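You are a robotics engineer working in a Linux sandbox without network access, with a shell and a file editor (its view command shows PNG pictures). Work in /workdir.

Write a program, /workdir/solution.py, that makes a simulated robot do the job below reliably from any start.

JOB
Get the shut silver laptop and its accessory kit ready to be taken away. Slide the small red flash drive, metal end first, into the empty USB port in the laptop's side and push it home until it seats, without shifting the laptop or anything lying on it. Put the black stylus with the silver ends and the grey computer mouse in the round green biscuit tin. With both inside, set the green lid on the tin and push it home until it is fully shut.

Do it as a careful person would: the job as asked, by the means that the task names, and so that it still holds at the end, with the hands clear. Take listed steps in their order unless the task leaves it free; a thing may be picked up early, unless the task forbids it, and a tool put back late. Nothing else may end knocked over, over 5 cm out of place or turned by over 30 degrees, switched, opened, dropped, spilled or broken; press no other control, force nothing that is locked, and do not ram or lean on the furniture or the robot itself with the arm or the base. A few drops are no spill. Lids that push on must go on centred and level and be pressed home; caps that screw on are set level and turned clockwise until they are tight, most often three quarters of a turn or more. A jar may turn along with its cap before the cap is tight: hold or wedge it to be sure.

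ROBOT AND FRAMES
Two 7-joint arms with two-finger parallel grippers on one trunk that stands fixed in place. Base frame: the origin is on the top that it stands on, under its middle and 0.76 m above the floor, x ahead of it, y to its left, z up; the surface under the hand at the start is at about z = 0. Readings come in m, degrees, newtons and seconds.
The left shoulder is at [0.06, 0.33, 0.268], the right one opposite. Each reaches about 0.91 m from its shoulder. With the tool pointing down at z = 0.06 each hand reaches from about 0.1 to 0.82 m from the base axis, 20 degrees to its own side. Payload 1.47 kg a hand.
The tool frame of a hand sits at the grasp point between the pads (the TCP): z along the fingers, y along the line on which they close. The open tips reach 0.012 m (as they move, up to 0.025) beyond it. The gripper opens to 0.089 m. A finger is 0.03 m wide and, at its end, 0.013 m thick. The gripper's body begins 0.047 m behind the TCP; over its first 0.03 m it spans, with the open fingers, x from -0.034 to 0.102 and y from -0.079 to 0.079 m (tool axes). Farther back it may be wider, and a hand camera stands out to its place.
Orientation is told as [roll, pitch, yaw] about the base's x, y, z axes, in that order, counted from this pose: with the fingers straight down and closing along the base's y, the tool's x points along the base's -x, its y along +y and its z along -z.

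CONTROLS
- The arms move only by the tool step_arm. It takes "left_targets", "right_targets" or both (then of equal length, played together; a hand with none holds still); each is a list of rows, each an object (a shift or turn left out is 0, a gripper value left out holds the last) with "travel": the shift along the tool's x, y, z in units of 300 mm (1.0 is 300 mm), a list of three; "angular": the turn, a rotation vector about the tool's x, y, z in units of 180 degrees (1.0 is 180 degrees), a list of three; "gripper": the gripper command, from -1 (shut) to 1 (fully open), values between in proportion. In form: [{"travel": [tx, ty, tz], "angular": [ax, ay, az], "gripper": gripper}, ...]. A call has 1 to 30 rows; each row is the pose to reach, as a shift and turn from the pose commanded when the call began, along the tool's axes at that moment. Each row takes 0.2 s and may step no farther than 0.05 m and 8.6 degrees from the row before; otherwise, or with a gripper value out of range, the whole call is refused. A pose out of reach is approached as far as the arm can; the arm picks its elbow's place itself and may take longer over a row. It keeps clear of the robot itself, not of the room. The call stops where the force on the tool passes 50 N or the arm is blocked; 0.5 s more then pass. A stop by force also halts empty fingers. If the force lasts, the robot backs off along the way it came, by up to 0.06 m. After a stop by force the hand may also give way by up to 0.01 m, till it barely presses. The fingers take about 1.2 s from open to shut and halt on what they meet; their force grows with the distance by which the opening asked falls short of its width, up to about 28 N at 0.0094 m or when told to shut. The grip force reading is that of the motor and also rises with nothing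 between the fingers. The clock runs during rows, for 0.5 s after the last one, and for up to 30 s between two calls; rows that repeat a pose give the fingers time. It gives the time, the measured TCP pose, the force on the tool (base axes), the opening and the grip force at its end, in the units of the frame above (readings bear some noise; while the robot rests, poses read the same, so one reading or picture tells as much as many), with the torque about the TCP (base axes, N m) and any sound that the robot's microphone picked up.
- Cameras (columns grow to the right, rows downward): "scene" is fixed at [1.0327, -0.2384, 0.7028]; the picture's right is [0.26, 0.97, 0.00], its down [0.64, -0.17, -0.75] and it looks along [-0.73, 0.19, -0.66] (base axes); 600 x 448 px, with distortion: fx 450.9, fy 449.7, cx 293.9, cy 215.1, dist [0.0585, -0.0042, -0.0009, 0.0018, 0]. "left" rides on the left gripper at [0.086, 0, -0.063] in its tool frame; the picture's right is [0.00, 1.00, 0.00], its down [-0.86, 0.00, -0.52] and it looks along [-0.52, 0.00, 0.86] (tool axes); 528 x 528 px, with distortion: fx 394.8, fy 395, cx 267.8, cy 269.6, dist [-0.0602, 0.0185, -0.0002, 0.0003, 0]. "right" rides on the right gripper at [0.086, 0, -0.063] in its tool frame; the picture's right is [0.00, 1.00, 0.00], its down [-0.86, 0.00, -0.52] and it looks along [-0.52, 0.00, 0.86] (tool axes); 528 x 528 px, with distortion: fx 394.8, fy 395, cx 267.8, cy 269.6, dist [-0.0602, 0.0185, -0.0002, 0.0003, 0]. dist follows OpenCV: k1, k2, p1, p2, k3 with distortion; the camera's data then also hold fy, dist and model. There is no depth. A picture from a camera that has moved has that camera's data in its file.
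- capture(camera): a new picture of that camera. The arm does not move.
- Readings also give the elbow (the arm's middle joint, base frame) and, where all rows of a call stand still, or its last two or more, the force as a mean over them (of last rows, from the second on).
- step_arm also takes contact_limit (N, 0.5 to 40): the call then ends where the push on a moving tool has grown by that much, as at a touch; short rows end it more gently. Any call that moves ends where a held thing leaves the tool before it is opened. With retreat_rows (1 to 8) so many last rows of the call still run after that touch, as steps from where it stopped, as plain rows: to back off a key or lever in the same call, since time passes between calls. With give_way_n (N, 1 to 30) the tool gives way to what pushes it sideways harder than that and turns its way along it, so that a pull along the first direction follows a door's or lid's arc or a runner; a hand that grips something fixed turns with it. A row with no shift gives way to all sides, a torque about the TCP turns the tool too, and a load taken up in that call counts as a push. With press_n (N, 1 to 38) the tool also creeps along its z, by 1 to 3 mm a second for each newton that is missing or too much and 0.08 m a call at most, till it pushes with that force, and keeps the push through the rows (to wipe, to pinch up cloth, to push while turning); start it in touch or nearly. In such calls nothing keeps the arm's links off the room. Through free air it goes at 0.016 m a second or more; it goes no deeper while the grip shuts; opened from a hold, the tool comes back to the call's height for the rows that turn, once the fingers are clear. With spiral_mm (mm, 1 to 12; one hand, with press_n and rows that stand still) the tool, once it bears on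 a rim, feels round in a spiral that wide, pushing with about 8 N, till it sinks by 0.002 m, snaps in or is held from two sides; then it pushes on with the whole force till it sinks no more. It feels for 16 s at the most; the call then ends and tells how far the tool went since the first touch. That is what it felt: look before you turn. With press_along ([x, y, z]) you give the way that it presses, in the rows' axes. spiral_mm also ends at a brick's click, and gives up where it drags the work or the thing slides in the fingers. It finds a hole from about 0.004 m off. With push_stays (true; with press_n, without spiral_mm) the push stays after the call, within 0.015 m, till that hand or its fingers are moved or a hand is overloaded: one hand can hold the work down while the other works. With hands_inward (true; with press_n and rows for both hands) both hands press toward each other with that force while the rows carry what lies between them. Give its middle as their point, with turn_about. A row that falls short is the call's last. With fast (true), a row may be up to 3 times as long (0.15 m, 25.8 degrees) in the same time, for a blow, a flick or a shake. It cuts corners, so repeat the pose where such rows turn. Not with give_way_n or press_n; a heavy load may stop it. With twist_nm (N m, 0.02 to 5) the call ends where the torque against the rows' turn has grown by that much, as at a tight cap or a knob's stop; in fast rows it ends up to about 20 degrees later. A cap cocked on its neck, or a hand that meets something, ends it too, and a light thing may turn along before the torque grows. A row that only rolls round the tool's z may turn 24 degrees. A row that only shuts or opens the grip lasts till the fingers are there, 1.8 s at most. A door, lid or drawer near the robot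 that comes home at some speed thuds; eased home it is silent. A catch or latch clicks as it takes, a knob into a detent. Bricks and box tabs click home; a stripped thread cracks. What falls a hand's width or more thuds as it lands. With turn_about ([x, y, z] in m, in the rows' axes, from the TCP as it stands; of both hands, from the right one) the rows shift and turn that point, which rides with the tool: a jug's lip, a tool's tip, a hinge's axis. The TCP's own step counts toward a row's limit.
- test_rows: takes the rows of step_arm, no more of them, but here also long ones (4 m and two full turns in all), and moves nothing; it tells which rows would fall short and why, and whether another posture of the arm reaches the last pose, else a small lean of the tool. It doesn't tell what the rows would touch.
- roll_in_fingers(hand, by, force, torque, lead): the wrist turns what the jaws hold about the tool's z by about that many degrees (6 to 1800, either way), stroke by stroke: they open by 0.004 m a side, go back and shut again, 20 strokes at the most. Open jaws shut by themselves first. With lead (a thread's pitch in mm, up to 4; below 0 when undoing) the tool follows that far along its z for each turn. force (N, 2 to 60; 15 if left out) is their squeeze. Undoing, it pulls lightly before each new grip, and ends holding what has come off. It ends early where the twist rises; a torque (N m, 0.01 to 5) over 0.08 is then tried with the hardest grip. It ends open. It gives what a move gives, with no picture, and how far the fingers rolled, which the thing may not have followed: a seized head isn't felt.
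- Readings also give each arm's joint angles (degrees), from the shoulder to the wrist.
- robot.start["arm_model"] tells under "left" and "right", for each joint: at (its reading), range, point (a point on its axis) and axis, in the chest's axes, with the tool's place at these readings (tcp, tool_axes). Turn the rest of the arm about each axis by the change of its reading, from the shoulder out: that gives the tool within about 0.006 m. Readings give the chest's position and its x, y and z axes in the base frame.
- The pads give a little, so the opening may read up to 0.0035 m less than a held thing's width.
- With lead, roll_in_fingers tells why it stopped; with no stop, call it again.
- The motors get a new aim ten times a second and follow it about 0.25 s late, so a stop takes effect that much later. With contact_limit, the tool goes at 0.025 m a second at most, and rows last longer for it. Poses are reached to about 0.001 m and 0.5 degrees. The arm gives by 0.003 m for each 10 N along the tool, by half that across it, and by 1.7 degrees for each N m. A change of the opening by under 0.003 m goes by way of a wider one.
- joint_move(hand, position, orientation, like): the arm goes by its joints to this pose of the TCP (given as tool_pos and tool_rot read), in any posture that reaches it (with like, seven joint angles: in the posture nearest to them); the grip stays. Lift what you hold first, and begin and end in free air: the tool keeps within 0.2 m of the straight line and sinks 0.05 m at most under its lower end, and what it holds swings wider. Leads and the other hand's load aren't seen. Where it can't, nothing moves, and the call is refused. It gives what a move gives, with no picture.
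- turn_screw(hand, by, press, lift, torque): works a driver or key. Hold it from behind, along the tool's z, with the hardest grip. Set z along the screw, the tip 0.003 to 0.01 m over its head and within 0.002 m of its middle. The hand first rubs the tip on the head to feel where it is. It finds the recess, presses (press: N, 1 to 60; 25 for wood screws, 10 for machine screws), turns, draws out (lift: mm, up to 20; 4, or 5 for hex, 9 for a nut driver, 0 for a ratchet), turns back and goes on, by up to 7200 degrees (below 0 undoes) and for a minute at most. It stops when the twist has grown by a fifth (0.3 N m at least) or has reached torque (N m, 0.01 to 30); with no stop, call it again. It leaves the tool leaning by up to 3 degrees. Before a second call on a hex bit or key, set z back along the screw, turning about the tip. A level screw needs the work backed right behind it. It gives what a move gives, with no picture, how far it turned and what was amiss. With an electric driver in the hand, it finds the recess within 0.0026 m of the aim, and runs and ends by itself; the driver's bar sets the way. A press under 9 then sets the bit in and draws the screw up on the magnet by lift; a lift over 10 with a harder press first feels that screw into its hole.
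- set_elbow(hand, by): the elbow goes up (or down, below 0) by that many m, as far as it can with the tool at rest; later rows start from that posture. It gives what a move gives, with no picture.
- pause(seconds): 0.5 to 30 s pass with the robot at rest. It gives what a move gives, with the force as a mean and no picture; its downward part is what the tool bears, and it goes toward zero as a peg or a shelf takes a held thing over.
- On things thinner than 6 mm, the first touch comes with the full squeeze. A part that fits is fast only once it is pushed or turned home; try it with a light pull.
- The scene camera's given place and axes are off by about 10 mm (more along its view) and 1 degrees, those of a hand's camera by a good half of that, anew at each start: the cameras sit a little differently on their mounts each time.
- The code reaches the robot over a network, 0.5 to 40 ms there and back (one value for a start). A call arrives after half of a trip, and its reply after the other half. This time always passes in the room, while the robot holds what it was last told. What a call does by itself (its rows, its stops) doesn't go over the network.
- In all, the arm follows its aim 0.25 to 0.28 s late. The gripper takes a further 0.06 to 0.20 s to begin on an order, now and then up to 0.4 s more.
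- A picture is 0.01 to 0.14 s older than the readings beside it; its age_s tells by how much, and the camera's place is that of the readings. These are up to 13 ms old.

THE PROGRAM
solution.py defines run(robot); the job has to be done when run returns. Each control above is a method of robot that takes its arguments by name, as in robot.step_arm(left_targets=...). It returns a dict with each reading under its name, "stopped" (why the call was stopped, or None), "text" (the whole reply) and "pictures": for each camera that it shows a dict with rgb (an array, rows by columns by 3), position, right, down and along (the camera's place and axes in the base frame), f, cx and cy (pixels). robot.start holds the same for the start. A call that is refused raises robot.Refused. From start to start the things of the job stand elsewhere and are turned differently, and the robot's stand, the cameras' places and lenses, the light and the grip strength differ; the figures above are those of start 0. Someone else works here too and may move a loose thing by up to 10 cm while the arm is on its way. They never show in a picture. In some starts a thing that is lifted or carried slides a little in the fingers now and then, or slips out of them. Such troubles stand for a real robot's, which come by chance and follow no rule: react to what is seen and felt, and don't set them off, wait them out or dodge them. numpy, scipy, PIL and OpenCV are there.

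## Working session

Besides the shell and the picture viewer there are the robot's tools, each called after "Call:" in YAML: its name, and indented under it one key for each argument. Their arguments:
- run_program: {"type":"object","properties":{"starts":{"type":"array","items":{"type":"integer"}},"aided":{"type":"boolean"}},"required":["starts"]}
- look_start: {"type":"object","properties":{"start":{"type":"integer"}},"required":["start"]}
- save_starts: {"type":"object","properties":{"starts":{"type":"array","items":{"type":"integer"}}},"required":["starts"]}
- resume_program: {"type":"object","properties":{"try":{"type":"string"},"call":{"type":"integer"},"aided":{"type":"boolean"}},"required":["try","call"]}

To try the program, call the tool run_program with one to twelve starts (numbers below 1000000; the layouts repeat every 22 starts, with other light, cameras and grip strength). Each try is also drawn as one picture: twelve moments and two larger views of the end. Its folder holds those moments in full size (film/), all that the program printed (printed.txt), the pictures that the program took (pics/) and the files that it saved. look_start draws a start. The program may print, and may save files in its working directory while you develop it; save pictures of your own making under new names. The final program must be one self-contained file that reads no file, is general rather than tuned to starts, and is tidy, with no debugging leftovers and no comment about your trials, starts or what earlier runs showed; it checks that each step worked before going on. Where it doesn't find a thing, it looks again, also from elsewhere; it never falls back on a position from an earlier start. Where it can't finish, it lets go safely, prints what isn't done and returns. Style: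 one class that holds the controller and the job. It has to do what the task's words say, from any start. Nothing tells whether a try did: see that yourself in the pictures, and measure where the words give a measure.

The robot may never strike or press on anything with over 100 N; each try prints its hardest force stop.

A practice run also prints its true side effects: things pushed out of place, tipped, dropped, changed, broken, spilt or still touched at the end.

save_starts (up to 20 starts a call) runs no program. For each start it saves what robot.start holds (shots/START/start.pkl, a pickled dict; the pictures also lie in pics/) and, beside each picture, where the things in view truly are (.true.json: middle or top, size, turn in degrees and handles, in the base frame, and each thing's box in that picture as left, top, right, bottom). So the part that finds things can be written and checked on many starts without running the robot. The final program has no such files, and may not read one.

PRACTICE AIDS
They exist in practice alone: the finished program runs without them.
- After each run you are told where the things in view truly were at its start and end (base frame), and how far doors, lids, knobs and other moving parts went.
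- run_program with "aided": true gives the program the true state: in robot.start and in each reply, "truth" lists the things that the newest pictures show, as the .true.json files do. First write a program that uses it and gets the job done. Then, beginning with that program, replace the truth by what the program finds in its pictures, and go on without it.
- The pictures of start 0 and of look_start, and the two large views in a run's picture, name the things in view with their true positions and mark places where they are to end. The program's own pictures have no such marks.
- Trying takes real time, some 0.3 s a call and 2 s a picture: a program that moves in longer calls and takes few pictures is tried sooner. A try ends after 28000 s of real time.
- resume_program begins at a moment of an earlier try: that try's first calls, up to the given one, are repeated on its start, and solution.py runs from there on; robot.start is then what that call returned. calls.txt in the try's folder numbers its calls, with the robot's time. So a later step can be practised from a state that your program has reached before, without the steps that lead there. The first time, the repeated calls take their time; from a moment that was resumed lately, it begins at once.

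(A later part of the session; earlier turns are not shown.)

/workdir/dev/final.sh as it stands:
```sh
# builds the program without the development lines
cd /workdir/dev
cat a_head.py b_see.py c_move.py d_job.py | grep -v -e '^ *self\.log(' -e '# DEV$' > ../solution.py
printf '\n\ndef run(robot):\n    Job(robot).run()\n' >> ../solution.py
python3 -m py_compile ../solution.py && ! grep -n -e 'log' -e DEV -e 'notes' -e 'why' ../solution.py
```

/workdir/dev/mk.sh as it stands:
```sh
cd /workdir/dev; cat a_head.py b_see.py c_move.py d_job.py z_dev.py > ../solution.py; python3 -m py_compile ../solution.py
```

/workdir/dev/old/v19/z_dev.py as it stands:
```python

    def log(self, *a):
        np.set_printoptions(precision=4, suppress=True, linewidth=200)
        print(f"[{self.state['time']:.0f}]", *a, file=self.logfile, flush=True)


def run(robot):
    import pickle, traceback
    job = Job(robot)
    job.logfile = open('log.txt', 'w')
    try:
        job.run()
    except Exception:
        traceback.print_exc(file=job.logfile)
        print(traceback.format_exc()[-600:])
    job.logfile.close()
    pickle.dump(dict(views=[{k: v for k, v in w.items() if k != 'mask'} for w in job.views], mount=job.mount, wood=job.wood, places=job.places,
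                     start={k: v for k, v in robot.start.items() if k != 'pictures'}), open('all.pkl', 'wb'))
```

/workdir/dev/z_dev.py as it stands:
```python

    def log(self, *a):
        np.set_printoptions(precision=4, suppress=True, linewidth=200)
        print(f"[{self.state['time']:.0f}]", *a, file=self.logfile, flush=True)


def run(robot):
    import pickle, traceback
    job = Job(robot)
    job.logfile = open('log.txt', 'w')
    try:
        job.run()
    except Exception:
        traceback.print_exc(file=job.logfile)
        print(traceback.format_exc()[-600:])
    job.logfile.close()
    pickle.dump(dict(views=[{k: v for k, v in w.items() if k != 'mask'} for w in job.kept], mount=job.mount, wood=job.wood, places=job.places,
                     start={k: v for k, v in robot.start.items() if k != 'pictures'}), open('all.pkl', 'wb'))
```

```bash
cd /workdir/dev; sh final.sh; diff final_060.py ../solution.py | grep '^[<>]' | cut -c1-130; awk 'length>120' ../solution.py; wc -l ../solution.py; sh mk.sh
```

```text
195:        tint, cool, light = np.log(green / red * wood[0] / wood[1]), blue / green, green / wood[1]
365:        """Fits the lid to the green in the views however it lies, notes its place and gives its height and axes."""
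391:        shade = np.log(self.colours(view, grid).sum(axis=0))
429:        slope = ndimage.gaussian_gradient_magnitude(np.log(self.colours(view, floor).sum(axis=0)), 1.0)
837:        """Opens the fingers a little, notes where the load is left and lifts the hand clear."""
<     "mouse": Hold(0.084, 0.062, 0.0085, 0.0025, [0, 0.012, -0.012], [0, 180, 15, -15, 165, 195], [12, 0, 25, -12, 35],
<                   [0, 10, -10]),
>     "mouse": Hold(0.084, 0.062, 0.0085, 0.0025, [0.016, 0.008, 0, -0.012], [0, 180, 15, -15, 165, 195],
>                   [12, 0, 25, -12, 35], [0, 10, -10]),
<             xs, ys = np.arange(-0.1, 0.85, cell), np.arange(-0.8, 0.8, cell)
>             xs, ys = np.arange(-0.14, 0.85, cell), np.arange(-0.8, 0.8, cell)
>             if near is not None:
>                 place[2] = near[2] + self.wrap(place[2] - near[2], 180.0)
>     def orient_mouse(self, views):
>         """Lets the mouse's place point to the end where it is widest."""
>         flanks = list(product((0.022, -0.022), (1, -1), np.linspace(0.022, 0.036, 8)))
>         points = self.spot(self.places["mouse"], [[along, side * across, 0.02] for along, side, across in flanks])
>         widths = np.nan_to_num(self.chart(views, points.reshape(2, -1, 3), "grey")).sum(axis=1)
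>         self.places["mouse"] = self.places["mouse"] + [0, 0, 180.0 * widths.argmax()]
> 
>     def on_its_back(self, views):
>         """Whether the mouse is in the views, and its dark wheel in none of them."""
>         spots = product((-0.032, -0.024, 0.024, 0.032), np.linspace(-0.009, 0.009, 7), (-0.01, 0, 0.01))
>         points = self.spot(self.places["mouse"], [[along, across + aside, 0.033] for along, across, aside in spots])
>         light = np.concatenate([self.colours(view, points.reshape(-1, 3, 3)).sum(axis=0) for view in views])
>         contrast = light[:, 1] / light[:, ::2].min(axis=1)
>         return np.isfinite(contrast).any() and np.nanmin(contrast) > 0.85
> 
>     def squeeze(self, hand, width):
>         self.step(hand, [{"gripper": float(np.clip(2 * width / OPEN - 1, -1, 1))}] * 3)
> 
<             self.step(hand, [{"gripper": float(np.clip(2 * width / OPEN - 1, -1, 1))}] * 3)
>             self.squeeze(hand, width)
<         sweep = self.wrap(heading - bearing)
>         sweep = heading - bearing
<         """Finds a thing afresh, where it last was or else anywhere on the desk, and returns the views that did."""
>         """Finds a thing afresh and returns the views that did.
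> 
>         It is sought where it last was, then all over the desk, then from above wherever a single view hints at it.
>         """
>         earlier = self.views[-2:]
>         for view in earlier + self.views:
>             if self.locate(name, [view], None, 0.55) and self.inspect(name) and self.locate(name, self.views[-1:]):
>                 return self.views[-1:]
<                     + 15 * abs(shift) + abs(self.wrap(turn, 30 if name == "lid" else 180)) / 15
>                     + 15 * abs(shift - hold.shifts[0]) + abs(self.wrap(turn, 30 if name == "lid" else 180)) / 15
<             self.find(name)
>             views = self.find(name)
>             if name == "mouse":
>                 self.orient_mouse(views)
>     # ---------------------------------------------------------------- a mouse that has fallen over
> 
>     def tumble(self, place):
>         """Poses that grip the mouse at a place, stand it on its nose past the upright, and lay it down beyond."""
>         steps = [(0.022, 0.028, 50), (0.022, 0.1, 50), (0.022, 0.1, -50), (0.022, 0.066, -50), (-0.018, 0.064, -35),
>                  (-0.075, 0.026, 0)]
>         return [np.r_[self.spot(place, [along, 0, height]), place[2], pitch, 0] for along, height, pitch in steps]
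> 
>     def clearings(self):
>         """Hands and places in the middle of the desk with room for turning the mouse over, the best first."""
>         here, cell = self.places["mouse"], 0.004
>         grid = np.moveaxis(np.mgrid[0:0.7:cell, -0.6:0.6:cell, 0:1], 0, -1)[:, :, 0]
>         along, across, _ = np.moveaxis((grid - [*here[:2], 0]) @ self.flat(here[2]).T, -1, 0)
>         bare = (self.chart(self.views, grid, "wood") > 0.4) | (self.outside(SHAPES["mouse"], along, across) < 0.025)
>         room = ndimage.distance_transform_edt(bare, cell)
>         track, options = np.linspace([-0.1, 0, 0], [0.1, 0, 0], 11), []
>         for place in product(np.arange(0.2, 0.55, 0.03), np.arange(-0.39, 0.4, 0.03), range(0, 360, 30)):
>             rows, columns, _ = ((self.spot(place, track) - grid[0, 0]) / cell).astype(int).T
>             cost = 30 * max(0.095 - room[rows, columns].min(), 0) + np.linalg.norm(place[:2] - here[:2])
>             poses = self.tumble(place)[::3]
>             options += [(cost + max(self.strain(hand, pose) for pose in poses), hand, place) for hand in HANDS]
>         return [(hand, np.array(place)) for _, hand, place in sorted(options)[:12]]
> 
>     def take_to_clearing(self):
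>         """Moves the mouse to where there is room to turn it over, and returns the hand for that; None if it fails."""
>         self.survey()
>         options = self.clearings()
>         self.pick("mouse", options[0][1])
>         (hand, name, taken), here = self.load, self.places["mouse"]
>         offset = (taken[:3] - [*here[:2], 0]) @ self.flat(here[2]).T
>         goals = [np.r_[self.spot(place, offset), taken[3] + place[2] - here[2], taken[4:]] for _, place in options]
>         goal = self.carry(hand, goals)
>         if goal is None or not self.holds(hand, name) or self.lower(hand, self.raised(goal, goal[2] - 0.001)) > 0.009:
>             return self.set_down()
>         self.let_go()
>         hand, self.places[name] = next(option for option, other in zip(options, goals) if other is goal)
>         return hand
> 
>     def turn_over(self, hand):
>         """Turns the mouse over its nose, which drags on the desk while the body pivots between lightly shut pads."""
>         start, lifted, tilted, standing, *laying = self.tumble(self.places["mouse"])
>         if (self.poise(hand, start, HOLDS["mouse"].opening) and self.move(hand, lifted)
>                 and self.lower(hand, start) < 0.004):
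>             self.grip(hand, 0.0)
>             if self.holds(hand, "mouse") and self.move(hand, lifted) and self.move(hand, tilted):
>                 self.lower(hand, standing, 1.5)
>                 self.squeeze(hand, self.width(hand) - 0.003)
>                 for pose in laying:
>                     self.move(hand, pose, 0.005, contact_limit=8.0)
>             self.grip(hand, HOLDS["mouse"].opening)
>         self.rise(hand)
> 
>     def right_mouse(self):
>         for _ in range(3):
>             if not self.on_its_back(self.find("mouse")):
>                 return
>             hand = self.take_to_clearing()
>             if hand:
>                 self.turn_over(hand)
> 
>             if name == "mouse":
>                 self.right_mouse()
1183 ../solution.py
```

```bash
cd /workdir; ls; ls dev | head -100; ls runs | tail -20; wc -l dev/a_head.py dev/b_see.py dev/c_move.py dev/d_job.py dev/z_dev.py; cat dev/final.sh dev/mk.sh
```

```text
__pycache__
dev
pics
runs
shots
solution.py
start0
a_head.py
b_see.py
base.py
c_move.py
cal1.py
cal2.py
cal3.py
col.py
col2.py
col3.py
core.py
d_job.py
e1.py
e10.py
e11.py
e12.py
e13.py
e14.py
e15.py
e16.py
e17.py
e18.py
e19.py
e2.py
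e20.py
e21.py
e22.py
e23.py
e24.py
e25.py
e26.py
e27.py
e28.py
e3.py
e30.py
e31.py
e32.py
e33.py
e34.py
e35.py
e36.py
e37.py
e38.py
e39.py
e4.py
e40.py
e41.py
e5.py
e6.py
e7.py
e8.py
e9.py
final.sh
final_053.py
final_056.py
final_060.py
lg.sh
lg2.sh
lg3.sh
m.png
m2.png
margins.pkl
mk.sh
mkx.sh
mont.py
off.py
old
port1.py
s_1135.png
s_1138.png
s_1139.png
s_1142.png
s_1148.png
s_1155.png
s_1167.png
s_1173.png
scenes0.png
scenes1.png
scenes2.png
scenes3.png
sheet.py
t1.py
t2.py
t3.py
t4.py
t5.py
t6.py
t7.py
t8.py
truth.py
vw.py
x1.py
x2.py
x3.py
x4.py
x40.py
x41.py
x42.py
x43.py
x44.py
064_start1171
065_start1138
065_start1160
065_start1182
065_start1204
065_start1226
065_start1248
066_start1167
066_start1173
067_start1160
067_start1182
068_start1160
069_start1160
070_start1166
070_start1168
070_start1170
070_start1176
070_start1178
070_start1180
071_start1160
  151 dev/a_head.py
  298 dev/b_see.py
  258 dev/c_move.py
  512 dev/d_job.py
   18 dev/z_dev.py
 1237 total
# builds the program without the development lines
cd /workdir/dev
cat a_head.py b_see.py c_move.py d_job.py | grep -v -e '^ *self\.log(' -e '# DEV$' > ../solution.py
printf '\n\ndef run(robot):\n    Job(robot).run()\n' >> ../solution.py
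python3 -m py_compile ../solution.py && ! grep -n -e 'log' -e DEV -e 'notes' -e 'why' ../solution.py
cd /workdir/dev; cat a_head.py b_see.py c_move.py d_job.py z_dev.py > ../solution.py; python3 -m py_compile ../solution.py
```

```bash
cd /workdir/dev; cat a_head.py b_see.py
```

```text
"""Plugs the flash drive into the laptop, packs stylus and mouse into the tin and shuts the tin.

A pose of a hand is [x, y, z, yaw, pitch, roll] in m and degrees; at yaw 0 the fingers point down with the
camera behind them on the robot's side, and a positive pitch raises the camera. The place of a thing on the
desk is [x, y, yaw of its long axis].
"""
from collections import namedtuple
from contextlib import suppress
from itertools import combinations, product

import cv2
import numpy as np
from scipy import ndimage
from scipy.optimize import differential_evolution, least_squares
from scipy.spatial.transform import Rotation

HANDS = ("left", "right")
OTHER = {"left": "right", "right": "left"}
SIDE = {"left": 1, "right": -1}
DOWN = np.diag([-1.0, 1.0, -1.0])
UP = np.array([0.0, 0.0, 1.0])
OPEN = 0.0888

# Heights of the TCP for moves by the joints, for carrying, and for the look before going down.
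CRUISE, CARRY, LOW = 0.27, 0.165, 0.145

PORT_HEIGHT = 0.0093
PLUG_LENGTH = 0.012
TIN_FLOOR = 0.004
LID_TOP = 0.017
LID_RISE = 0.071
COLUMN_RADIUS = 0.095
POST_RADIUS = 0.075

# A thing's outline (half length, half width, corner radius, heights of its lower and upper edge), the tones that
# fill it, that must not surround it and that end at its edge, the cell size of the search and the score it needs.
Shape = namedtuple("Shape", "length width corner low high fill surround edge cell sure")
SHAPES = {
    "tin": Shape(0.0978, 0.0978, 0.0978, 0.0845, 0.0845, "grey", "grey", "grey", 0.004, 0.15),
    "lid": Shape(0.0995, 0.0995, 0.0995, 0.0055, 0.0155, "green", "green", "green", 0.004, 0.2),
    "laptop": Shape(0.1625, 0.1135, 0.01, 0.007, 0.014, "neutral", "any", "neutral", 0.005, 0.2),
    "mouse": Shape(0.056, 0.0315, 0.03, 0.01, 0.02, "grey", "any", "grey", 0.005, 0.4),
    "stylus": Shape(0.061, 0.0047, 0.002, 0.0045, 0.0045, "black", "any", "neutral", 0.002, 0.36),
    "drive": Shape(0.020, 0.0075, 0.001, 0.001, 0.007, "red", "any", "red", 0.002, 0.36),
}
THINGS = tuple(SHAPES)
SHAPES["plugged drive"] = SHAPES["drive"]._replace(low=0.0068, high=0.0128)
SHAPES["shut lid"] = SHAPES["lid"]._replace(low=0.0055 + LID_RISE, high=0.0155 + LID_RISE)

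# How a thing is taken: opening on the way down, opening when held and how much that may differ (the stylus has a
# clip), height of the lowest fingertip corner, and the shifts along it, turns from its axis, pitches and rolls of
# the hand that will do, the preferred one first.
Hold = namedtuple("Hold", "opening width spread height shifts turns pitches rolls")
HOLDS = {
    "drive": Hold(0.032, 0.015, 0.0028, -0.001, [-0.013], [0], [0], [0]),
    "stylus": Hold(0.026, 0.0095, 0.005, 0.0, [0, 0.018, -0.018, 0.034, -0.034], [0, 180], [12, 0, 25, -15, 38],
                   [0, 7, -7]),
    "mouse": Hold(0.084, 0.062, 0.0085, 0.0025, [0.016, 0.008, 0, -0.012], [0, 180, 15, -15, 165, 195],
                  [12, 0, 25, -12, 35], [0, 10, -10]),
    "lid": Hold(0.046, 0.021, 0.0035, 0.019, [0], range(0, 360, 30), [0, -12, 12, -24], [0]),
}

# What is being carried: by which hand, its name, and the pose at which it was taken.
Load = namedtuple("Load", "hand name taken")


class Job:
    def __init__(self, robot):
        self.robot = robot
        self.state = robot.start
        self.shoulder = {h: np.array(robot.start["arm_model"][h]["point"][0][:2]) for h in HANDS}
        self.mount = {h: np.zeros(6) for h in HANDS}
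        self.wood = {}
        self.views = []
        self.places = {}
        self.load = None
        self.snapped = False
        self.tin_drawn = False
        self.packed = np.zeros((0, 3))

    # ---------------------------------------------------------------- geometry

    @staticmethod
    def wrap(angle, period=360.0):
        return (angle + period / 2) % period - period / 2

    @staticmethod
    def axes(pose):
        """The tool's axes in the base frame, as columns."""
        return DOWN @ Rotation.from_euler("ZYX", np.asarray(pose[3:]) * [-1, 1, 1], degrees=True).as_matrix()

    @staticmethod
    def posed(position, axes):
        """The pose that has these tool axes."""
        return np.r_[position, Rotation.from_matrix(DOWN @ axes).as_euler("ZYX", degrees=True) * [-1, 1, 1]]

    @staticmethod
    def flat(yaw):
        """Level axes that are turned by yaw, as rows."""
        return Rotation.from_euler("z", -yaw, degrees=True).as_matrix()

    def spot(self, place, local):
        """Base coordinates of points that are given along, across and above a place."""
        return np.asarray(local) @ self.flat(place[2]) + [place[0], place[1], 0.0]

    @staticmethod
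    def outside(shape, along, across):
        """Signed distance from a shape's outline."""
        a = np.abs(along) - shape.length + shape.corner
        b = np.abs(across) - shape.width + shape.corner
        return np.hypot(np.maximum(a, 0), np.maximum(b, 0)) + np.minimum(np.maximum(a, b), 0) - shape.corner

    @staticmethod
    def outline(shape, count=160):
        """Evenly spaced points on a shape's outline, and their outward normals."""
        angle = np.radians(np.arange(361.0) + 0.01)
        normal = np.column_stack([np.cos(angle), np.sin(angle)])
        ring = np.sign(normal) * [shape.length - shape.corner, shape.width - shape.corner] + shape.corner * normal
        run = np.r_[0, np.cumsum(np.linalg.norm(np.diff(ring, axis=0), axis=1))]
        at = np.linspace(0, run[-1], count, endpoint=False)
        angle = np.interp(at, run, angle)
        return (np.column_stack([np.interp(at, run, ring[:, 0]), np.interp(at, run, ring[:, 1]), 0 * at]),
                np.column_stack([np.cos(angle), np.sin(angle), 0 * at]))

    @staticmethod
    def tip(width):
        """How far the fingertips reach beyond the TCP at an opening."""
        return np.sqrt(0.055 ** 2 - (width / 2 - 0.009) ** 2) - 0.0296

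    def gripper(self, width):
        """The hand at an opening as boxes in the tool frame, the four of the fingers first."""
        pad, tip = width / 2, self.tip(width)
        boxes = []
        for side in (1, -1):
            boxes.append([(-0.015, 0.015), (side * pad, side * (pad + 0.013)), (tip - 0.035, tip)])
            boxes.append([(-0.017, 0.017), (side * pad, side * (pad + 0.032)), (-0.047, tip - 0.035)])
        span = max(0.055, pad + 0.0345)
        return boxes + [[(-0.034, 0.034), (-span, span), (-0.077, -0.047)],
                        [(0.034, 0.102), (-0.023, 0.023), (-0.095, -0.047)],
                        [(-0.06, 0.04), (-0.06, 0.06), (-0.15, -0.077)]]

    def hull(self, width, margin=0.0):
        """Points through the hand at an opening, in the tool frame."""
        spans = ([np.linspace(min(s) - margin, max(s) + margin, int(np.ptp(s) / 0.02) + 2) for s in box]
                 for box in self.gripper(width))
        return np.concatenate([list(product(*span)) for span in spans])

    @staticmethod
    def tin_gap(points):
        """How far points that are counted from the tin's foot lie outside its wall and above its rim."""
        return np.linalg.norm(points[..., :2], axis=-1) - SHAPES["tin"].length, points[..., 2] - SHAPES["tin"].high

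    # ---------------------------------------------------------------- pictures

    def camera(self, view, mount=None):
        """Place and axes of the camera that took a view, corrected for how it sits on its mount."""
        mount = self.mount[view["hand"]] if mount is None else mount
        lens = np.column_stack([view[key] for key in ("right", "down", "along")])
        return view["position"] + lens @ mount[3:], lens @ Rotation.from_rotvec(mount[:3]).as_matrix()

    def project(self, view, points):
        origin, lens = self.camera(view)
        local = (points - origin) @ lens
        x, y = (local[..., k] / np.maximum(local[..., 2], 1e-3) for k in (0, 1))
        k1, k2, p1, p2, k3 = view["dist"]
        r = np.minimum(x * x + y * y, 1.5)
        gain = 1 + r * (k1 + r * (k2 + r * k3))
        return (view["cx"] + view["f"] * (x * gain + 2 * p1 * x * y + p2 * (r + 2 * x * x)),
                view["cy"] + view["fy"] * (y * gain + 2 * p2 * x * y + p1 * (r + 2 * y * y)))

    def unhidden(self, view):
        """Mask of the pixels that the hand's own fingers leave free."""
        if "mask" not in view:
            mask = np.ones(view["rgb"].shape[:2], np.uint8)
            for box in self.gripper(view["width"])[:4]:
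                corners = view["pose"][:3] + np.array(list(product(*box))) @ self.axes(view["pose"]).T
                pixels = np.column_stack(self.project(view, corners)).astype(np.int32)
                cv2.fillConvexPoly(mask, cv2.convexHull(pixels), 0)
            view["mask"] = cv2.erode(mask, np.ones((9, 9), np.uint8)) > 0
        return view["mask"]

    def colours(self, view, points):
        """Red, green and blue at a two-dimensional array of points; NaN where they are not in view."""
        u, v = (np.clip(c, -9, 9999).astype(np.float32) for c in self.project(view, points))
        image = np.where(self.unhidden(view)[..., None], view["rgb"] + np.float32(3), np.float32("nan"))
        return np.moveaxis(cv2.remap(image, u, v, cv2.INTER_LINEAR, borderValue=(np.nan,) * 3), -1, 0)

    def tone(self, view, points, name):
        """How well the colour at each point suits a tone, 0 to 1. Colours are judged against the desk's wood."""
        def over(value, limit, soft):
            return np.clip((value - limit) / soft + 0.5, 0, 1)

        red, green, blue = self.colours(view, points)
        wood = self.wood[view["hand"]]
        tint, cool, light = np.log(green / red * wood[0] / wood[1]), blue / green, green / wood[1]
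        if name == "wood":
            return over(-tint, -0.22, 0.05) * over(-cool, -0.48, 0.05)
        if name == "green":
            return over(tint, 0.55, 0.3) * over(-cool, -0.74, 0.1)
        if name == "grey":
            return over(tint, 0.29, 0.2) * over(cool, 0.55, 0.25) * over(-tint, -0.72, 0.1) * over(light, 0.4, 0.2)
        shades = {
            "red": over(cool - tint, 0.82, 0.2) * over(-tint, -0.12, 0.1),
            "black": over(tint, 0.1, 0.1) * over(cool, 0.5, 0.1) * over(-cool, -1.05, 0.1) * over(-light, -0.75, 0.2),
        }
        shades["neutral"] = np.maximum(shades["black"], over(tint, 0.27, 0.12))
        shades["any"] = np.maximum(shades["neutral"], shades["red"])
        return shades[name]

    def calibrate(self):
        """Learns the wood's colour and the cameras' mounts from the grain that several views share."""
        sift = cv2.SIFT_create(1500, contrastThreshold=0.008, edgeThreshold=15)
        marks, samples = [], {hand: [] for hand in HANDS}
        for number, view in enumerate(self.views):
            hue, saturation, value = cv2.split(cv2.cvtColor(view["rgb"], cv2.COLOR_RGB2HSV))
            wood = cv2.medianBlur(((hue < 25) & (saturation > 130) & (value > 40)).astype(np.uint8), 5)
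            wood = cv2.erode(wood, np.ones((9, 9), np.uint8))
            samples[view["hand"]].append(view["rgb"][wood > 0][::16])
            keys, codes = sift.detectAndCompute(cv2.cvtColor(view["rgb"], cv2.COLOR_RGB2GRAY), wood)
            if keys:
                matrix = np.array([[view["f"], 0, view["cx"]], [0, view["fy"], view["cy"]], [0, 0, 1]])
                pixels = np.array([[key.pt] for key in keys]) - 0.25
                rays = np.insert(cv2.undistortPoints(pixels, matrix, np.array(view["dist"]))[:, 0], 2, 1, axis=1)
                origin, lens = self.camera(view)
                ways = rays @ lens.T
                marks.append((number, rays, codes / 512, origin - ways * origin[2] / ways[:, 2:]))
        self.wood = {hand: np.median(np.concatenate(samples[hand]), axis=0) + 3 for hand in HANDS}
        pairs = []
        for (i, rays_i, codes_i, desk_i), (j, rays_j, codes_j, desk_j) in combinations(marks, 2):
            likeness = codes_i @ codes_j.T
            best = likeness.argmax(axis=1)
            good = (likeness.max(axis=1) > 0.9) & (np.linalg.norm(desk_i - desk_j[best], axis=1) < 0.035)
            pairs.append((np.full(good.sum(), i), np.full(good.sum(), j), rays_i[good], rays_j[best[good]]))
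        i, j, rays_i, rays_j = (np.concatenate(part) for part in zip(*pairs))

        def misfit(mounts):
            cameras = [self.camera(view, mounts.reshape(2, 6)[HANDS.index(view["hand"])]) for view in self.views]
            origins, lenses = (np.array(part) for part in zip(*cameras))
            ways = np.einsum("nij,nj->ni", lenses[i], rays_i)
            seen = np.einsum("nji,nj->ni", lenses[j], origins[i] - ways * origins[i, 2:] / ways[:, 2:] - origins[j])
            return np.r_[400 * (seen[:, :2] / seen[:, 2:] - rays_j[:, :2]).ravel(), 30 * mounts]

        mounts = np.zeros(12)
        for scale in (5.0, 2.0, 0.8):
            mounts = least_squares(misfit, mounts, loss="cauchy", f_scale=scale, x_scale=0.01).x
        self.mount = dict(zip(HANDS, mounts.reshape(2, 6)))

    # ---------------------------------------------------------------- finding things

    def chart(self, views, points, tone):
        """A tone at the points, averaged over views with the steepest and nearest counting most."""
        total = weight = 1e-12
        for view in views:
            value = self.tone(view, points, tone)
            ray = points - self.camera(view)[0]
            share = np.isfinite(value) * ray[..., 2] ** 4 / np.einsum("...i,...i", ray, ray) ** 3
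            total, weight = total + share * np.nan_to_num(value), weight + share
        return np.where(weight > 1e-9, total / weight, np.nan)

    @staticmethod
    def cover(chart, stencil):
        """The mean of a chart under a stencil that is laid on each cell; what is off the chart counts as nothing."""
        return cv2.filter2D(chart, -1, stencil / stencil.sum(), borderType=cv2.BORDER_CONSTANT)

    def search(self, name, views, near=None):
        """The likeliest places of a thing, best first: it fills its shape and stands out from what is round it."""
        shape = SHAPES[name]
        cell, border = shape.cell, 0.012
        if near is None:
            xs, ys = np.arange(-0.14, 0.85, cell), np.arange(-0.8, 0.8, cell)
        else:
            xs, ys = (np.arange(c - 0.14 - shape.length, c + 0.14 + shape.length, cell) for c in near[:2])
        grid = np.stack(np.meshgrid(xs, ys, [shape.high], indexing="ij"), axis=-1)[:, :, 0]
        fill, surround = (np.nan_to_num(self.chart(views, grid, tone), nan=0.3).astype(np.float32)
                          for tone in (shape.fill, shape.surround))
        reach = int((np.hypot(shape.length, shape.width) + border) / cell) + 2
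        offsets = np.moveaxis(np.mgrid[-reach:reach + 1, -reach:reach + 1], 0, -1) * cell
        yaws = [0.0] if shape.length == shape.width else np.arange(0.0, 180.0, 5.0)
        best, best_yaw = np.full(fill.shape, -1.0), np.zeros(fill.shape)
        for yaw in yaws:
            along, across = np.moveaxis(offsets @ self.flat(yaw)[:2, :2].T, -1, 0)
            distance = self.outside(shape, along, across)
            inner = (distance < -0.0015) & (np.abs(along) < (0.036 if name == "stylus" else 1))
            outer = (distance > 0.003) & (distance < border)
            score = self.cover(fill, inner) * self.cover(1 - surround, outer) ** 2
            best, best_yaw = np.maximum(best, score), np.where(score > best, yaw, best_yaw)
        peaks = np.argwhere((best == ndimage.maximum_filter(best, int(0.08 / cell))) & (best > 0.2))
        found = [(best[a, b], np.array([xs[a], ys[b], best_yaw[a, b]])) for a, b in peaks]
        return sorted(found, key=lambda item: -item[0])[:5]

    def edges(self, view, points, normals, span, tone):
        """Where a tone ends along each normal (NaN if it does not), and which of the points are in view."""
        steps = np.linspace(-span, span, 41)
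        profile = self.tone(view, points[:, None] + normals[:, None] * steps[:, None], tone)
        seen = np.isfinite(profile).all(axis=1)
        fall = np.nan_to_num(-np.diff(profile, axis=1))
        strength = ndimage.convolve1d(fall, np.ones(19), axis=1, mode="constant")
        window = np.abs(np.arange(40) - strength.argmax(axis=1)[:, None]) <= 9
        drop = np.maximum(fall, 0) * window + 1e-9
        shift = drop @ (steps[1:] + steps[:-1]) / 2 / drop.sum(axis=1)
        return np.where(strength.max(axis=1) > 0.5, shift, np.nan), seen

    def trace(self, shape, view, place):
        """Fits a shape's outline to the edges in a view: its place, how much of what shows agrees, and which points."""
        points, normals = self.outline(shape)
        place = np.array(place, float)
        for span in shape.cell * np.array([4.0, 2.0, 1.0]):
            facing = normals @ self.flat(place[2])
            rim = self.spot(place, points)
            rim[:, 2] = np.where(np.einsum("ni,ni->n", facing, self.camera(view)[0] - rim) > 0, shape.low, shape.high)
            shift, seen = self.edges(view, rim, facing, span, shape.edge)
            found = seen & np.isfinite(shift)
            if found.mean() < 0.15:
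                return place, 0.0, found
            design = np.column_stack([facing[:, :2], np.cross(points, normals)[:, 2], np.ones(len(points))])[found]
            fit = least_squares(lambda x: np.r_[design @ x - shift[found], x * [0.1, 0.1, 0.003, 2]], np.zeros(4),
                                loss="cauchy", f_scale=span / 5, x_scale=[1e-3, 1e-3, 1e-2, 1e-3]).x
            place += [fit[0], fit[1], np.degrees(fit[2])]
        agree = found.copy()
        agree[found] = np.abs(design @ fit - shift[found]) < 0.6 * span
        return place, agree.sum() / max(seen.sum(), 0.55 * len(points)), agree

    def locate(self, name, views, near=None, strictness=1.0):
        """Notes where the views show a thing, if they do. Only near a known place will a part of its outline do."""
        shape = SHAPES[name]
        guesses = self.search(name, views, near)
        if near is not None:
            scores = [score for score, at in guesses if np.linalg.norm(at[:2] - near[:2]) < 0.02]
            guesses.append((max([0.62] + scores), near))
        best = needed = strictness * shape.sure
        self.notes, self.cands = [], []  # DEV
        for score, guess in guesses:
            traces = [self.trace(shape, view, guess) for view in views]
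            traces = sorted((t for t in traces if t[1] > 0.45), key=lambda t: -t[1])[:3]
            if not traces:
                continue
            place = np.median([t[0] for t in traces], axis=0)
            if near is not None:
                place[2] = near[2] + self.wrap(place[2] - near[2], 180.0)
            if name == "drive":
                ends = self.spot(place, list(product((0.026, -0.026), (-0.003, 0, 0.003), [0.005]))).reshape(2, 3, 3)
                metal = np.nan_to_num(self.chart(views, ends, "grey")).mean(axis=1)
                place[2] += 180.0 * metal.argmax()
                score *= metal.max() > 0.3
            support = np.any([t[2] for t in traces], axis=0).mean() if near is None else traces[0][1]
            if score * support > best:
                best, self.places[name] = score * support, place
            self.notes.append(f'{score:.2f}/{support:.2f}')  # DEV
            self.cands.append((score * support, score, support, place))  # DEV
        self.log('  locate', name, best > needed, self.places.get(name), *self.notes)
        return best > needed

    def orient_mouse(self, views):
        """Lets the mouse's place point to the end where it is widest."""
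        flanks = list(product((0.022, -0.022), (1, -1), np.linspace(0.022, 0.036, 8)))
        points = self.spot(self.places["mouse"], [[along, side * across, 0.02] for along, side, across in flanks])
        widths = np.nan_to_num(self.chart(views, points.reshape(2, -1, 3), "grey")).sum(axis=1)
        self.log('  widths', widths * 2)
        self.places["mouse"] = self.places["mouse"] + [0, 0, 180.0 * widths.argmax()]

    def on_its_back(self, views):
        """Whether the mouse is in the views, and its dark wheel in none of them."""
        spots = product((-0.032, -0.024, 0.024, 0.032), np.linspace(-0.009, 0.009, 7), (-0.01, 0, 0.01))
        points = self.spot(self.places["mouse"], [[along, across + aside, 0.033] for along, across, aside in spots])
        light = np.concatenate([self.colours(view, points.reshape(-1, 3, 3)).sum(axis=0) for view in views])
        contrast = light[:, 1] / light[:, ::2].min(axis=1)
        self.log('  wheel', np.nanmin(contrast))
        return np.isfinite(contrast).any() and np.nanmin(contrast) > 0.85

    def fallen_lid(self, views):
        """Fits the lid to the green in the views however it lies, notes its place and gives its height and axes."""
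        shape = SHAPES["lid"]
        rings = np.concatenate([self.outline(shape, 24)[0] * scale for scale in (0.5, 0.9, 0.98, 1.03, 1.08, 1.2)])
        rings[:, 2] = (shape.low + shape.high) / 2

        def tilted(trials):
            return Rotation.from_rotvec(np.insert(trials[3:], 2, 0, axis=0).T).as_matrix()

        def misfit(trials):
            points = trials[:3].T[:, None] + np.einsum("sij,nj->sni", tilted(trials), rings)
            inner, outer = np.split(np.nan_to_num(self.chart(views, points, "green"), nan=0.3), 2, axis=1)
            return inner.mean(axis=1) * (outer.mean(axis=1) - 1)

        bounds = [(c - 0.25, c + 0.25) for c in self.places["lid"][:2]] + [(-0.01, 0.13), (-0.9, 0.9), (-0.9, 0.9)]
        fit = differential_evolution(misfit, bounds, popsize=20, maxiter=120, tol=1e-3, seed=0, polish=False,
                                     updating="deferred", vectorized=True)
        self.log('  fallen lid', fit.fun, fit.x, fit.nit)
        if fit.fun > -0.6:
            return None, None
        self.places["lid"] = np.r_[fit.x[:2], 0.0]
        return fit.x[2], tilted(fit.x)

    def port_in(self, view, side, reach):
        """The middle of a port's dark mouth within reach of a place on the laptop's side, or None."""
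        cell = 0.0002
        along, up = np.arange(-reach - 0.008, reach + 0.008, cell), np.arange(-0.003, 0.021, cell)
        grid = self.spot(side, np.stack(np.meshgrid([0.0], along, up, indexing="ij"), axis=-1)[0])
        shade = np.log(self.colours(view, grid).sum(axis=0))

        def patch(wide, high, sideways, upward):
            size = (round(wide / cell), round(high / cell))
            mean = ndimage.uniform_filter(np.nan_to_num(shade), size) / np.maximum(
                ndimage.uniform_filter(np.isfinite(shade) * 1.0, size), 1e-6)
            return ndimage.shift(mean, (-sideways / cell, -upward / cell), order=1)

        mouth = np.maximum.reduce([patch(0.004, 0.003, k, 0) for k in (-0.0036, 0, 0.0036)])
        frame = np.minimum.reduce([patch(0.001, 0.003, k, 0) for k in (-0.007, 0.007)]
                                  + [patch(0.010, 0.001, 0, k) for k in (-0.0034, 0.0034)])
        score = np.where(np.isfinite(shade) & (np.abs(up - PORT_HEIGHT) < 0.004), frame - mouth, 0)
        a, b = np.unravel_index(score.argmax(), score.shape)
        self.log('  port score', score[a, b], along[a], up[b])
        if score[a, b] < 0.5:
            return None
        labels = ndimage.label(score > 0.7 * score[a, b])[0]
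        origin = self.camera(view)[0]
        ray = grid[labels == labels[a, b]].mean(axis=0) - origin
        return np.r_[(origin + ray * (PORT_HEIGHT - origin[2]) / ray[2])[:2], side[2]]

    def drive_in_hand(self, view, front):
        """How far ahead and aside of a point in the tool frame the held drive's red body ends; NaN if not seen."""
        axes, half = self.axes(view["pose"]), SHAPES["drive"].width
        unmasked = dict(view, mask=np.True_)

        def edge(offset, normal, span):
            line = front + offset + np.linspace(-0.003, 0.003, 9)[:, None] * np.cross(normal, UP)
            shifts = self.edges(unmasked, view["pose"][:3] + line @ axes.T, np.tile(axes @ normal, (9, 1)), span, "red")
            return np.nanmedian(shifts[0]) if np.isfinite(shifts[0]).any() else np.nan

        sides = [edge([0.005, sign * half, 0], [0, sign, 0], 0.0025) for sign in (1, -1)]
        return edge([0, 0, 0], [-1, 0, 0], 0.007), (sides[0] - sides[1]) / 2

    def in_tin(self, name, view):
        """Whether a thing's outline shows on the smooth floor of the tin; if so, the room it takes is noted."""
        shape, cell = SHAPES[name], 0.001
        offsets = np.moveaxis(np.mgrid[-100:101, -100:101], 0, -1) * cell
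        floor = np.insert(offsets + self.places["tin"][:2], 2, TIN_FLOOR + shape.low, axis=2)
        slope = ndimage.gaussian_gradient_magnitude(np.log(self.colours(view, floor).sum(axis=0)), 1.0)
        marks = (slope > (0.07 if name == "stylus" else 0.045)) & (np.linalg.norm(offsets, axis=2) < 0.088)
        marks = ndimage.binary_dilation(marks, iterations=2) * 1.0
        found = []
        for yaw in np.arange(0.0, 180.0, 4.0):
            ring = np.abs(self.outside(shape, *np.moveaxis(offsets @ self.flat(yaw)[:2, :2].T, -1, 0))) < cell
            share = self.cover(marks, ring)
            found.append((share.max(), [*offsets.reshape(-1, 2)[share.argmax()], yaw]))
        share, place = max(found)
        self.log('in tin', name, round(share, 2), np.array(place))
        if share > 0.8:
            self.packed = self.spot(place, self.outline(shape, 24)[0])
        return share > 0.8
```

```bash
cd /workdir/dev; cat c_move.py
```

```text
    # ---------------------------------------------------------------- moving

    def pose(self, hand):
        turn = Rotation.from_euler("xyz", self.state[hand + "_tool_rot"], degrees=True).as_matrix()
        return self.posed(self.state[hand + "_tool_pos"], turn @ DOWN)

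    def width(self, hand):
        return self.state[hand + "_grip_width"]

    @staticmethod
    def raised(pose, height):
        return np.r_[pose[:2], height, pose[3:]]

    def polar(self, hand, point):
        """Distance and bearing of a point from a hand's shoulder."""
        dx, dy = point[:2] - self.shoulder[hand]
        return np.hypot(dx, dy), np.degrees(np.arctan2(dy, dx))

    def twist(self, hand, pose):
        """The roll of the wrist at a pose when the elbow is straight up."""
        return self.wrap(self.polar(hand, pose)[1] - pose[3] + 180.0)

    def stretch(self, hand, point):
        """How awkward a point is for an arm: too near to its shoulder, too far from it, or beside the other arm."""
        radius, clearance = self.polar(hand, point)[0], self.polar(OTHER[hand], point)[0]
        return abs(radius - 0.42) + max(20 * (0.23 - radius), 12 * (radius - 0.63), 12 * (0.245 - clearance), 0)

    def strain(self, hand, pose):
        """How far a pose is from those that the arm reaches with ease."""
        twist = abs(self.twist(hand, pose))
        return self.stretch(hand, pose[:3] - 0.25 * self.axes(pose)[:, 2]) + twist / 900 + max(twist - 160, 0) / 30

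    def intrusion(self, points):
        """How deep points lie in the room that is kept free round the arms' columns and the post between them."""
        uprights = [(column, COLUMN_RADIUS + 0.01) for column in self.shoulder.values()] + [(np.zeros(2), POST_RADIUS)]
        return max(max(radius - np.linalg.norm(points[:, :2] - axis, axis=1).min(), 0) for axis, radius in uprights)

    def divide(self, start, path, step, turn):
        poses = []
        for end in path:
            gap = end - start
            count = int(np.ceil(max(np.linalg.norm(gap[:3]) / step, np.linalg.norm(gap[3:]) / turn, 1)))
            poses += [start + gap * (k + 1) / count for k in range(count)]
            start = end
        return poses

    def rows(self, hand, poses):
        here = self.pose(hand)
        axes, turn, rows = self.axes(here), np.zeros(3), []
        for pose in poses:
            short = Rotation.from_matrix(axes.T @ self.axes(pose)).as_rotvec() / np.pi
            long = short * (1 - 2 / max(np.linalg.norm(short), 1e-9))
            turn = long if np.linalg.norm(long - turn) < np.linalg.norm(short - turn) else short
            rows.append({"travel": ((pose[:3] - here[:3]) @ axes / 0.3).tolist(), "angular": turn.tolist()})
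        return rows

    def step(self, hand, rows, **options):
        self.state = self.robot.step_arm(**{hand + "_targets": rows}, **options)
        self.snapped |= "snap" in str(self.state.get("heard"))

    def nearest(self, hand, pose):
        """The same pose, with its yaw counted the short way from the hand's."""
        yaw = self.pose(hand)[3]
        return np.r_[pose[:3], yaw + self.wrap(pose[3] - yaw), pose[4:]]

    def reaches(self, hand, path, any_posture=False):
        poses = path if any_posture else self.divide(self.pose(hand), path, 0.2, 45.0)
        try:
            text = self.robot.test_rows(**{hand + "_targets": self.rows(hand, poses)})["text"]
        except self.robot.Refused:
            return False
        return "every row is in reach" in text or (any_posture and "another posture of the arm reaches" in text)

    def follow(self, hand, path, step=0.03, **options):
        """Moves along a path; False if the hand was stopped or fell short."""
        poses = self.divide(self.pose(hand), path, step, 7.0)
        while poses:
            lead_in = self.divide(self.pose(hand), [self.nearest(hand, poses[0])], 0.045, 8.0)
            self.step(hand, self.rows(hand, lead_in + poses[1:24]), **options)
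            poses = poses[24:]
            if self.state["stopped"] or "out of reach" in self.state["text"]:
                self.log('  stop', hand, self.pose(hand), str(self.state["stopped"])[:90], self.state.get('heard'))
                return False
        return True

    def move(self, hand, pose, step=0.03, **options):
        return self.follow(hand, [self.nearest(hand, pose)], step, **options)

    def rise(self, hand):
        """Lifts a hand straight up, and then toward its shoulder if the arm is too short for that."""
        if self.pose(hand)[2] < CRUISE - 0.005 and not self.move(hand, self.raised(self.pose(hand), CRUISE)):
            pose = self.raised(self.pose(hand), CRUISE)
            radius = self.polar(hand, pose)[0]
            if not self.state["stopped"] and radius > 0.55:
                pose[:2] += (self.shoulder[hand] - pose[:2]) * 0.1 / radius
            self.move(hand, pose)

    def squeeze(self, hand, width):
        self.step(hand, [{"gripper": float(np.clip(2 * width / OPEN - 1, -1, 1))}] * 3)

    def grip(self, hand, width):
        if width == 0 or abs(self.width(hand) - width) > 0.003:
            self.squeeze(hand, width)

    def aloof(self, hand, pose):
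        """A pose drawn back from the other arm's shoulder, which a move by the joints might graze."""
        lack = max(0.3 - self.polar(OTHER[hand], pose)[0], 0)
        return pose + 0.7 * lack * np.array([1, SIDE[hand], 0, 0, 0, 0])

    def swing(self, hand, pose):
        """Goes by the joints, high over the desk, to the plainest posture for a pose."""
        self.rise(hand)
        start, end, side = self.aloof(hand, self.pose(hand)), self.aloof(hand, pose), SIDE[hand]
        if not np.allclose(start, self.pose(hand)):
            self.move(hand, start)
        like = [-side * self.polar(hand, end)[1], -10.0, 0.0, 110.0, 0.0, 80.0, -side * self.twist(hand, end)]
        turn = Rotation.from_matrix(self.axes(end) @ DOWN).as_euler("xyz", degrees=True)
        try:
            self.state = self.robot.joint_move(hand=hand, position=end[:3].tolist(), orientation=turn.tolist(),
                                               like=[float(angle) for angle in like])
        except self.robot.Refused:
            self.log('  swing refused', hand, pose)
            return False
        if self.state["stopped"]: self.log('SWING STOPPED blocked', hand, pose, self.pose(hand))  # DEV
        if self.state["stopped"] or np.allclose(end, pose):
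            return not self.state["stopped"]
        return self.reaches(hand, [self.nearest(hand, pose)]) and self.move(hand, pose)

    def park(self, hand):
        """Turns an arm out to its own side, where it is in nobody's way."""
        (x, y), side = self.shoulder[hand], SIDE[hand]
        rest = np.array([x + 0.06, y + side * 0.44, 0.34, -side * 95.0, 0, 0])
        if np.linalg.norm(self.pose(hand)[:3] - rest[:3]) > 0.02 and not self.swing(hand, rest):
            self.swing(hand, np.array([x + 0.36, y, 0.34, 180.0, 0, 0]))
            self.swing(hand, rest)

    def hover(self, hand, pose):
        """Brings a hand to a high pose with the other one out of the way."""
        self.park(OTHER[hand])
        if self.swing(hand, pose):
            return True
        x, y = self.shoulder[hand]
        return (self.reaches(hand, [pose], any_posture=True)
                and self.swing(hand, np.array([x + 0.36, y, 0.34, 180.0, 0, 0])) and self.swing(hand, pose))

    def ways(self, hand, goal, height):
        """Paths to over a goal at a height, round the arm's own foot, one for each way that the wrist can turn."""
        start = self.raised(self.pose(hand), height)
        (near, bearing), (far, heading) = self.polar(hand, start), self.polar(hand, goal)
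        sweep = heading - bearing
        joint = -SIDE[hand] * self.state[hand + "_joint angles"][6]
        twist = joint + self.wrap(self.twist(hand, start) - joint) + sweep
        turns = [self.wrap(goal[3] - start[3]) + full for full in (0, -360, 360)]
        for turn in sorted((t for t in turns if abs(twist - t) < 215), key=lambda t: abs(twist - t) + 0.15 * abs(t)):
            end = np.r_[goal[:2], height, start[3] + turn, goal[4:]]
            shares = np.linspace(0, 1, int(abs(sweep) // 15) + 2)
            way = start + shares[:, None] * (end - start)
            angles = np.radians(bearing + shares * sweep)
            way[:, :2] = self.shoulder[hand] + ((near + shares * (far - near)) * [np.cos(angles), np.sin(angles)]).T
            yield list(way)

    def carry(self, hand, goals, height=CARRY):
        """Carries what is held to over the first goal that the hand can then go down to, and returns that goal."""
        for goal in goals:
            for way in self.ways(hand, goal, height):
                if self.reaches(hand, way + [self.raised(way[-1], goal[2])]):
                    return goal if self.follow(hand, way) else None
        for goal in goals:
            if (self.reaches(hand, [goal], any_posture=True) and self.hover(hand, self.raised(goal, CRUISE))
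                    and self.reaches(hand, [self.nearest(hand, goal)])):
                return goal if self.move(hand, self.raised(goal, height)) else None
        return None

    def lower(self, hand, goal, force=3.0):
        """Goes down to a pose, slowly at the end, or till a touch repeats; tells how far above the pose it ended."""
        left = self.pose(hand)[2] - goal[2]
        for _ in range(4):
            if left < 0.012 or self.move(hand, self.raised(goal, goal[2] + 0.008), contact_limit=force):
                self.move(hand, goal, 0.0015, contact_limit=force)
            before, left = left, self.pose(hand)[2] - goal[2]
            if left < 0.004 or before - left < 0.003:
                break
        return left

    def line_up(self, hand, pose, way):
        """Goes gently to a pose, and again while the hand ends off the line that runs through it along a way."""
        for _ in range(5):
            free = self.move(hand, pose, 0.003, contact_limit=3.0)
            self.log(' line up', (self.pose(hand) - pose)[:3] * 1000, free)
            if not free or np.linalg.norm(np.cross((self.pose(hand) - pose)[:3], way)) < 0.0008:
                return

    def press(self, hand, way, force, **options):
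        """Pushes along a way in the base frame till the hand goes no farther."""
        self.step(hand, [{}] * 8, press_n=force, press_along=(way @ self.axes(self.pose(hand))).tolist(), **options)
        self.log(' pressed', self.pose(hand), self.state.get("heard"), str(self.state["stopped"])[30:80], [v for k, v in self.state.items() if 'went' in k or k == hand + '_mean force'])

    # ---------------------------------------------------------------- looking

    def look(self, hand):
        self.state = self.robot.pause(seconds=0.5)
        picture = self.robot.capture(camera=hand)["pictures"][hand]
        self.views.append(dict(picture, hand=hand, pose=self.pose(hand), width=self.width(hand)))
        self.kept = getattr(self, 'kept', []) + self.views[-1:]  # DEV
        return self.views[-1]

    def survey(self):
        """Looks over the desk with both hands from places all round; these views replace all earlier ones."""
        stations = [(0.40, 0.25, 0.30, 85, 10, 0), (0.33, 0.13, 0.34, 180, 0, 0), (0.60, 0.12, 0.34, 170, 20, 0),
                    (0.42, 0.26, 0.27, 180, 10, 18), (0.42, 0.24, 0.27, 265, 0, -15), (0.60, 0.42, 0.36, 190, 20, 0),
                    (0.38, 0.52, 0.34, 180, 5, 0)]
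        self.views = []
        for hand in sorted(HANDS, key=lambda h: -abs(self.pose(h)[1])):
            side = SIDE[hand]
            if self.width(hand) < OPEN - 0.005:
                self.rise(hand)
                self.grip(hand, OPEN)
            for x, y, z, yaw, pitch, roll in stations:
                if self.hover(hand, np.array([x, side * y, z, -side * yaw, pitch, side * roll])):
                    self.look(hand)
        return self.views[:]

    def vantages(self, place):
        """Hands and poses from which a camera looks steeply down on a place, the easiest first."""
        options = []
        for hand, twist, pitch in product(HANDS, range(-120, 121, 40), (24, 12, 0)):
            pose = np.array([0, 0, 0.3, self.polar(hand, place)[1] + 180.0 - twist, pitch, 0])
            lens, ray = np.array([[0.086, 0, -0.063], [-0.42, 0, 0.91]]) @ self.axes(pose).T
            pose[:2] = place[:2] - (lens - ray * (pose[2] + lens[2]) / ray[2])[:2]
            options.append((self.strain(hand, pose) - pitch / 100, hand, pose))
        return [option[1:] for option in sorted(options, key=lambda option: option[0])]

    def inspect(self, name):
        """Looks for a thing from above its last place, and then once more from another side."""
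        tried = []
        for hand, pose in self.vantages(self.places[name])[:12]:
            if len(tried) < 2 and all(abs(self.wrap(pose[3] - yaw)) > 60 for yaw in tried) and self.hover(hand, pose):
                self.grip(hand, OPEN)
                if self.locate(name, [self.look(hand)], self.places[name]):
                    return True
                tried.append(pose[3])
        return False

    def find(self, name):
        """Finds a thing afresh and returns the views that did.

        It is sought where it last was, then all over the desk, then from above wherever a single view hints at it.
        """
        if name in self.places and self.inspect(name):
            return self.views[-1:]
        earlier = self.views[-2:]
        if self.locate(name, self.survey()):
            return self.views[:]
        for view in earlier + self.views:
            if self.locate(name, [view], None, 0.55) and self.inspect(name) and self.locate(name, self.views[-1:]):
                return self.views[-1:]
        raise RuntimeError(f"the {name} was not found")
```

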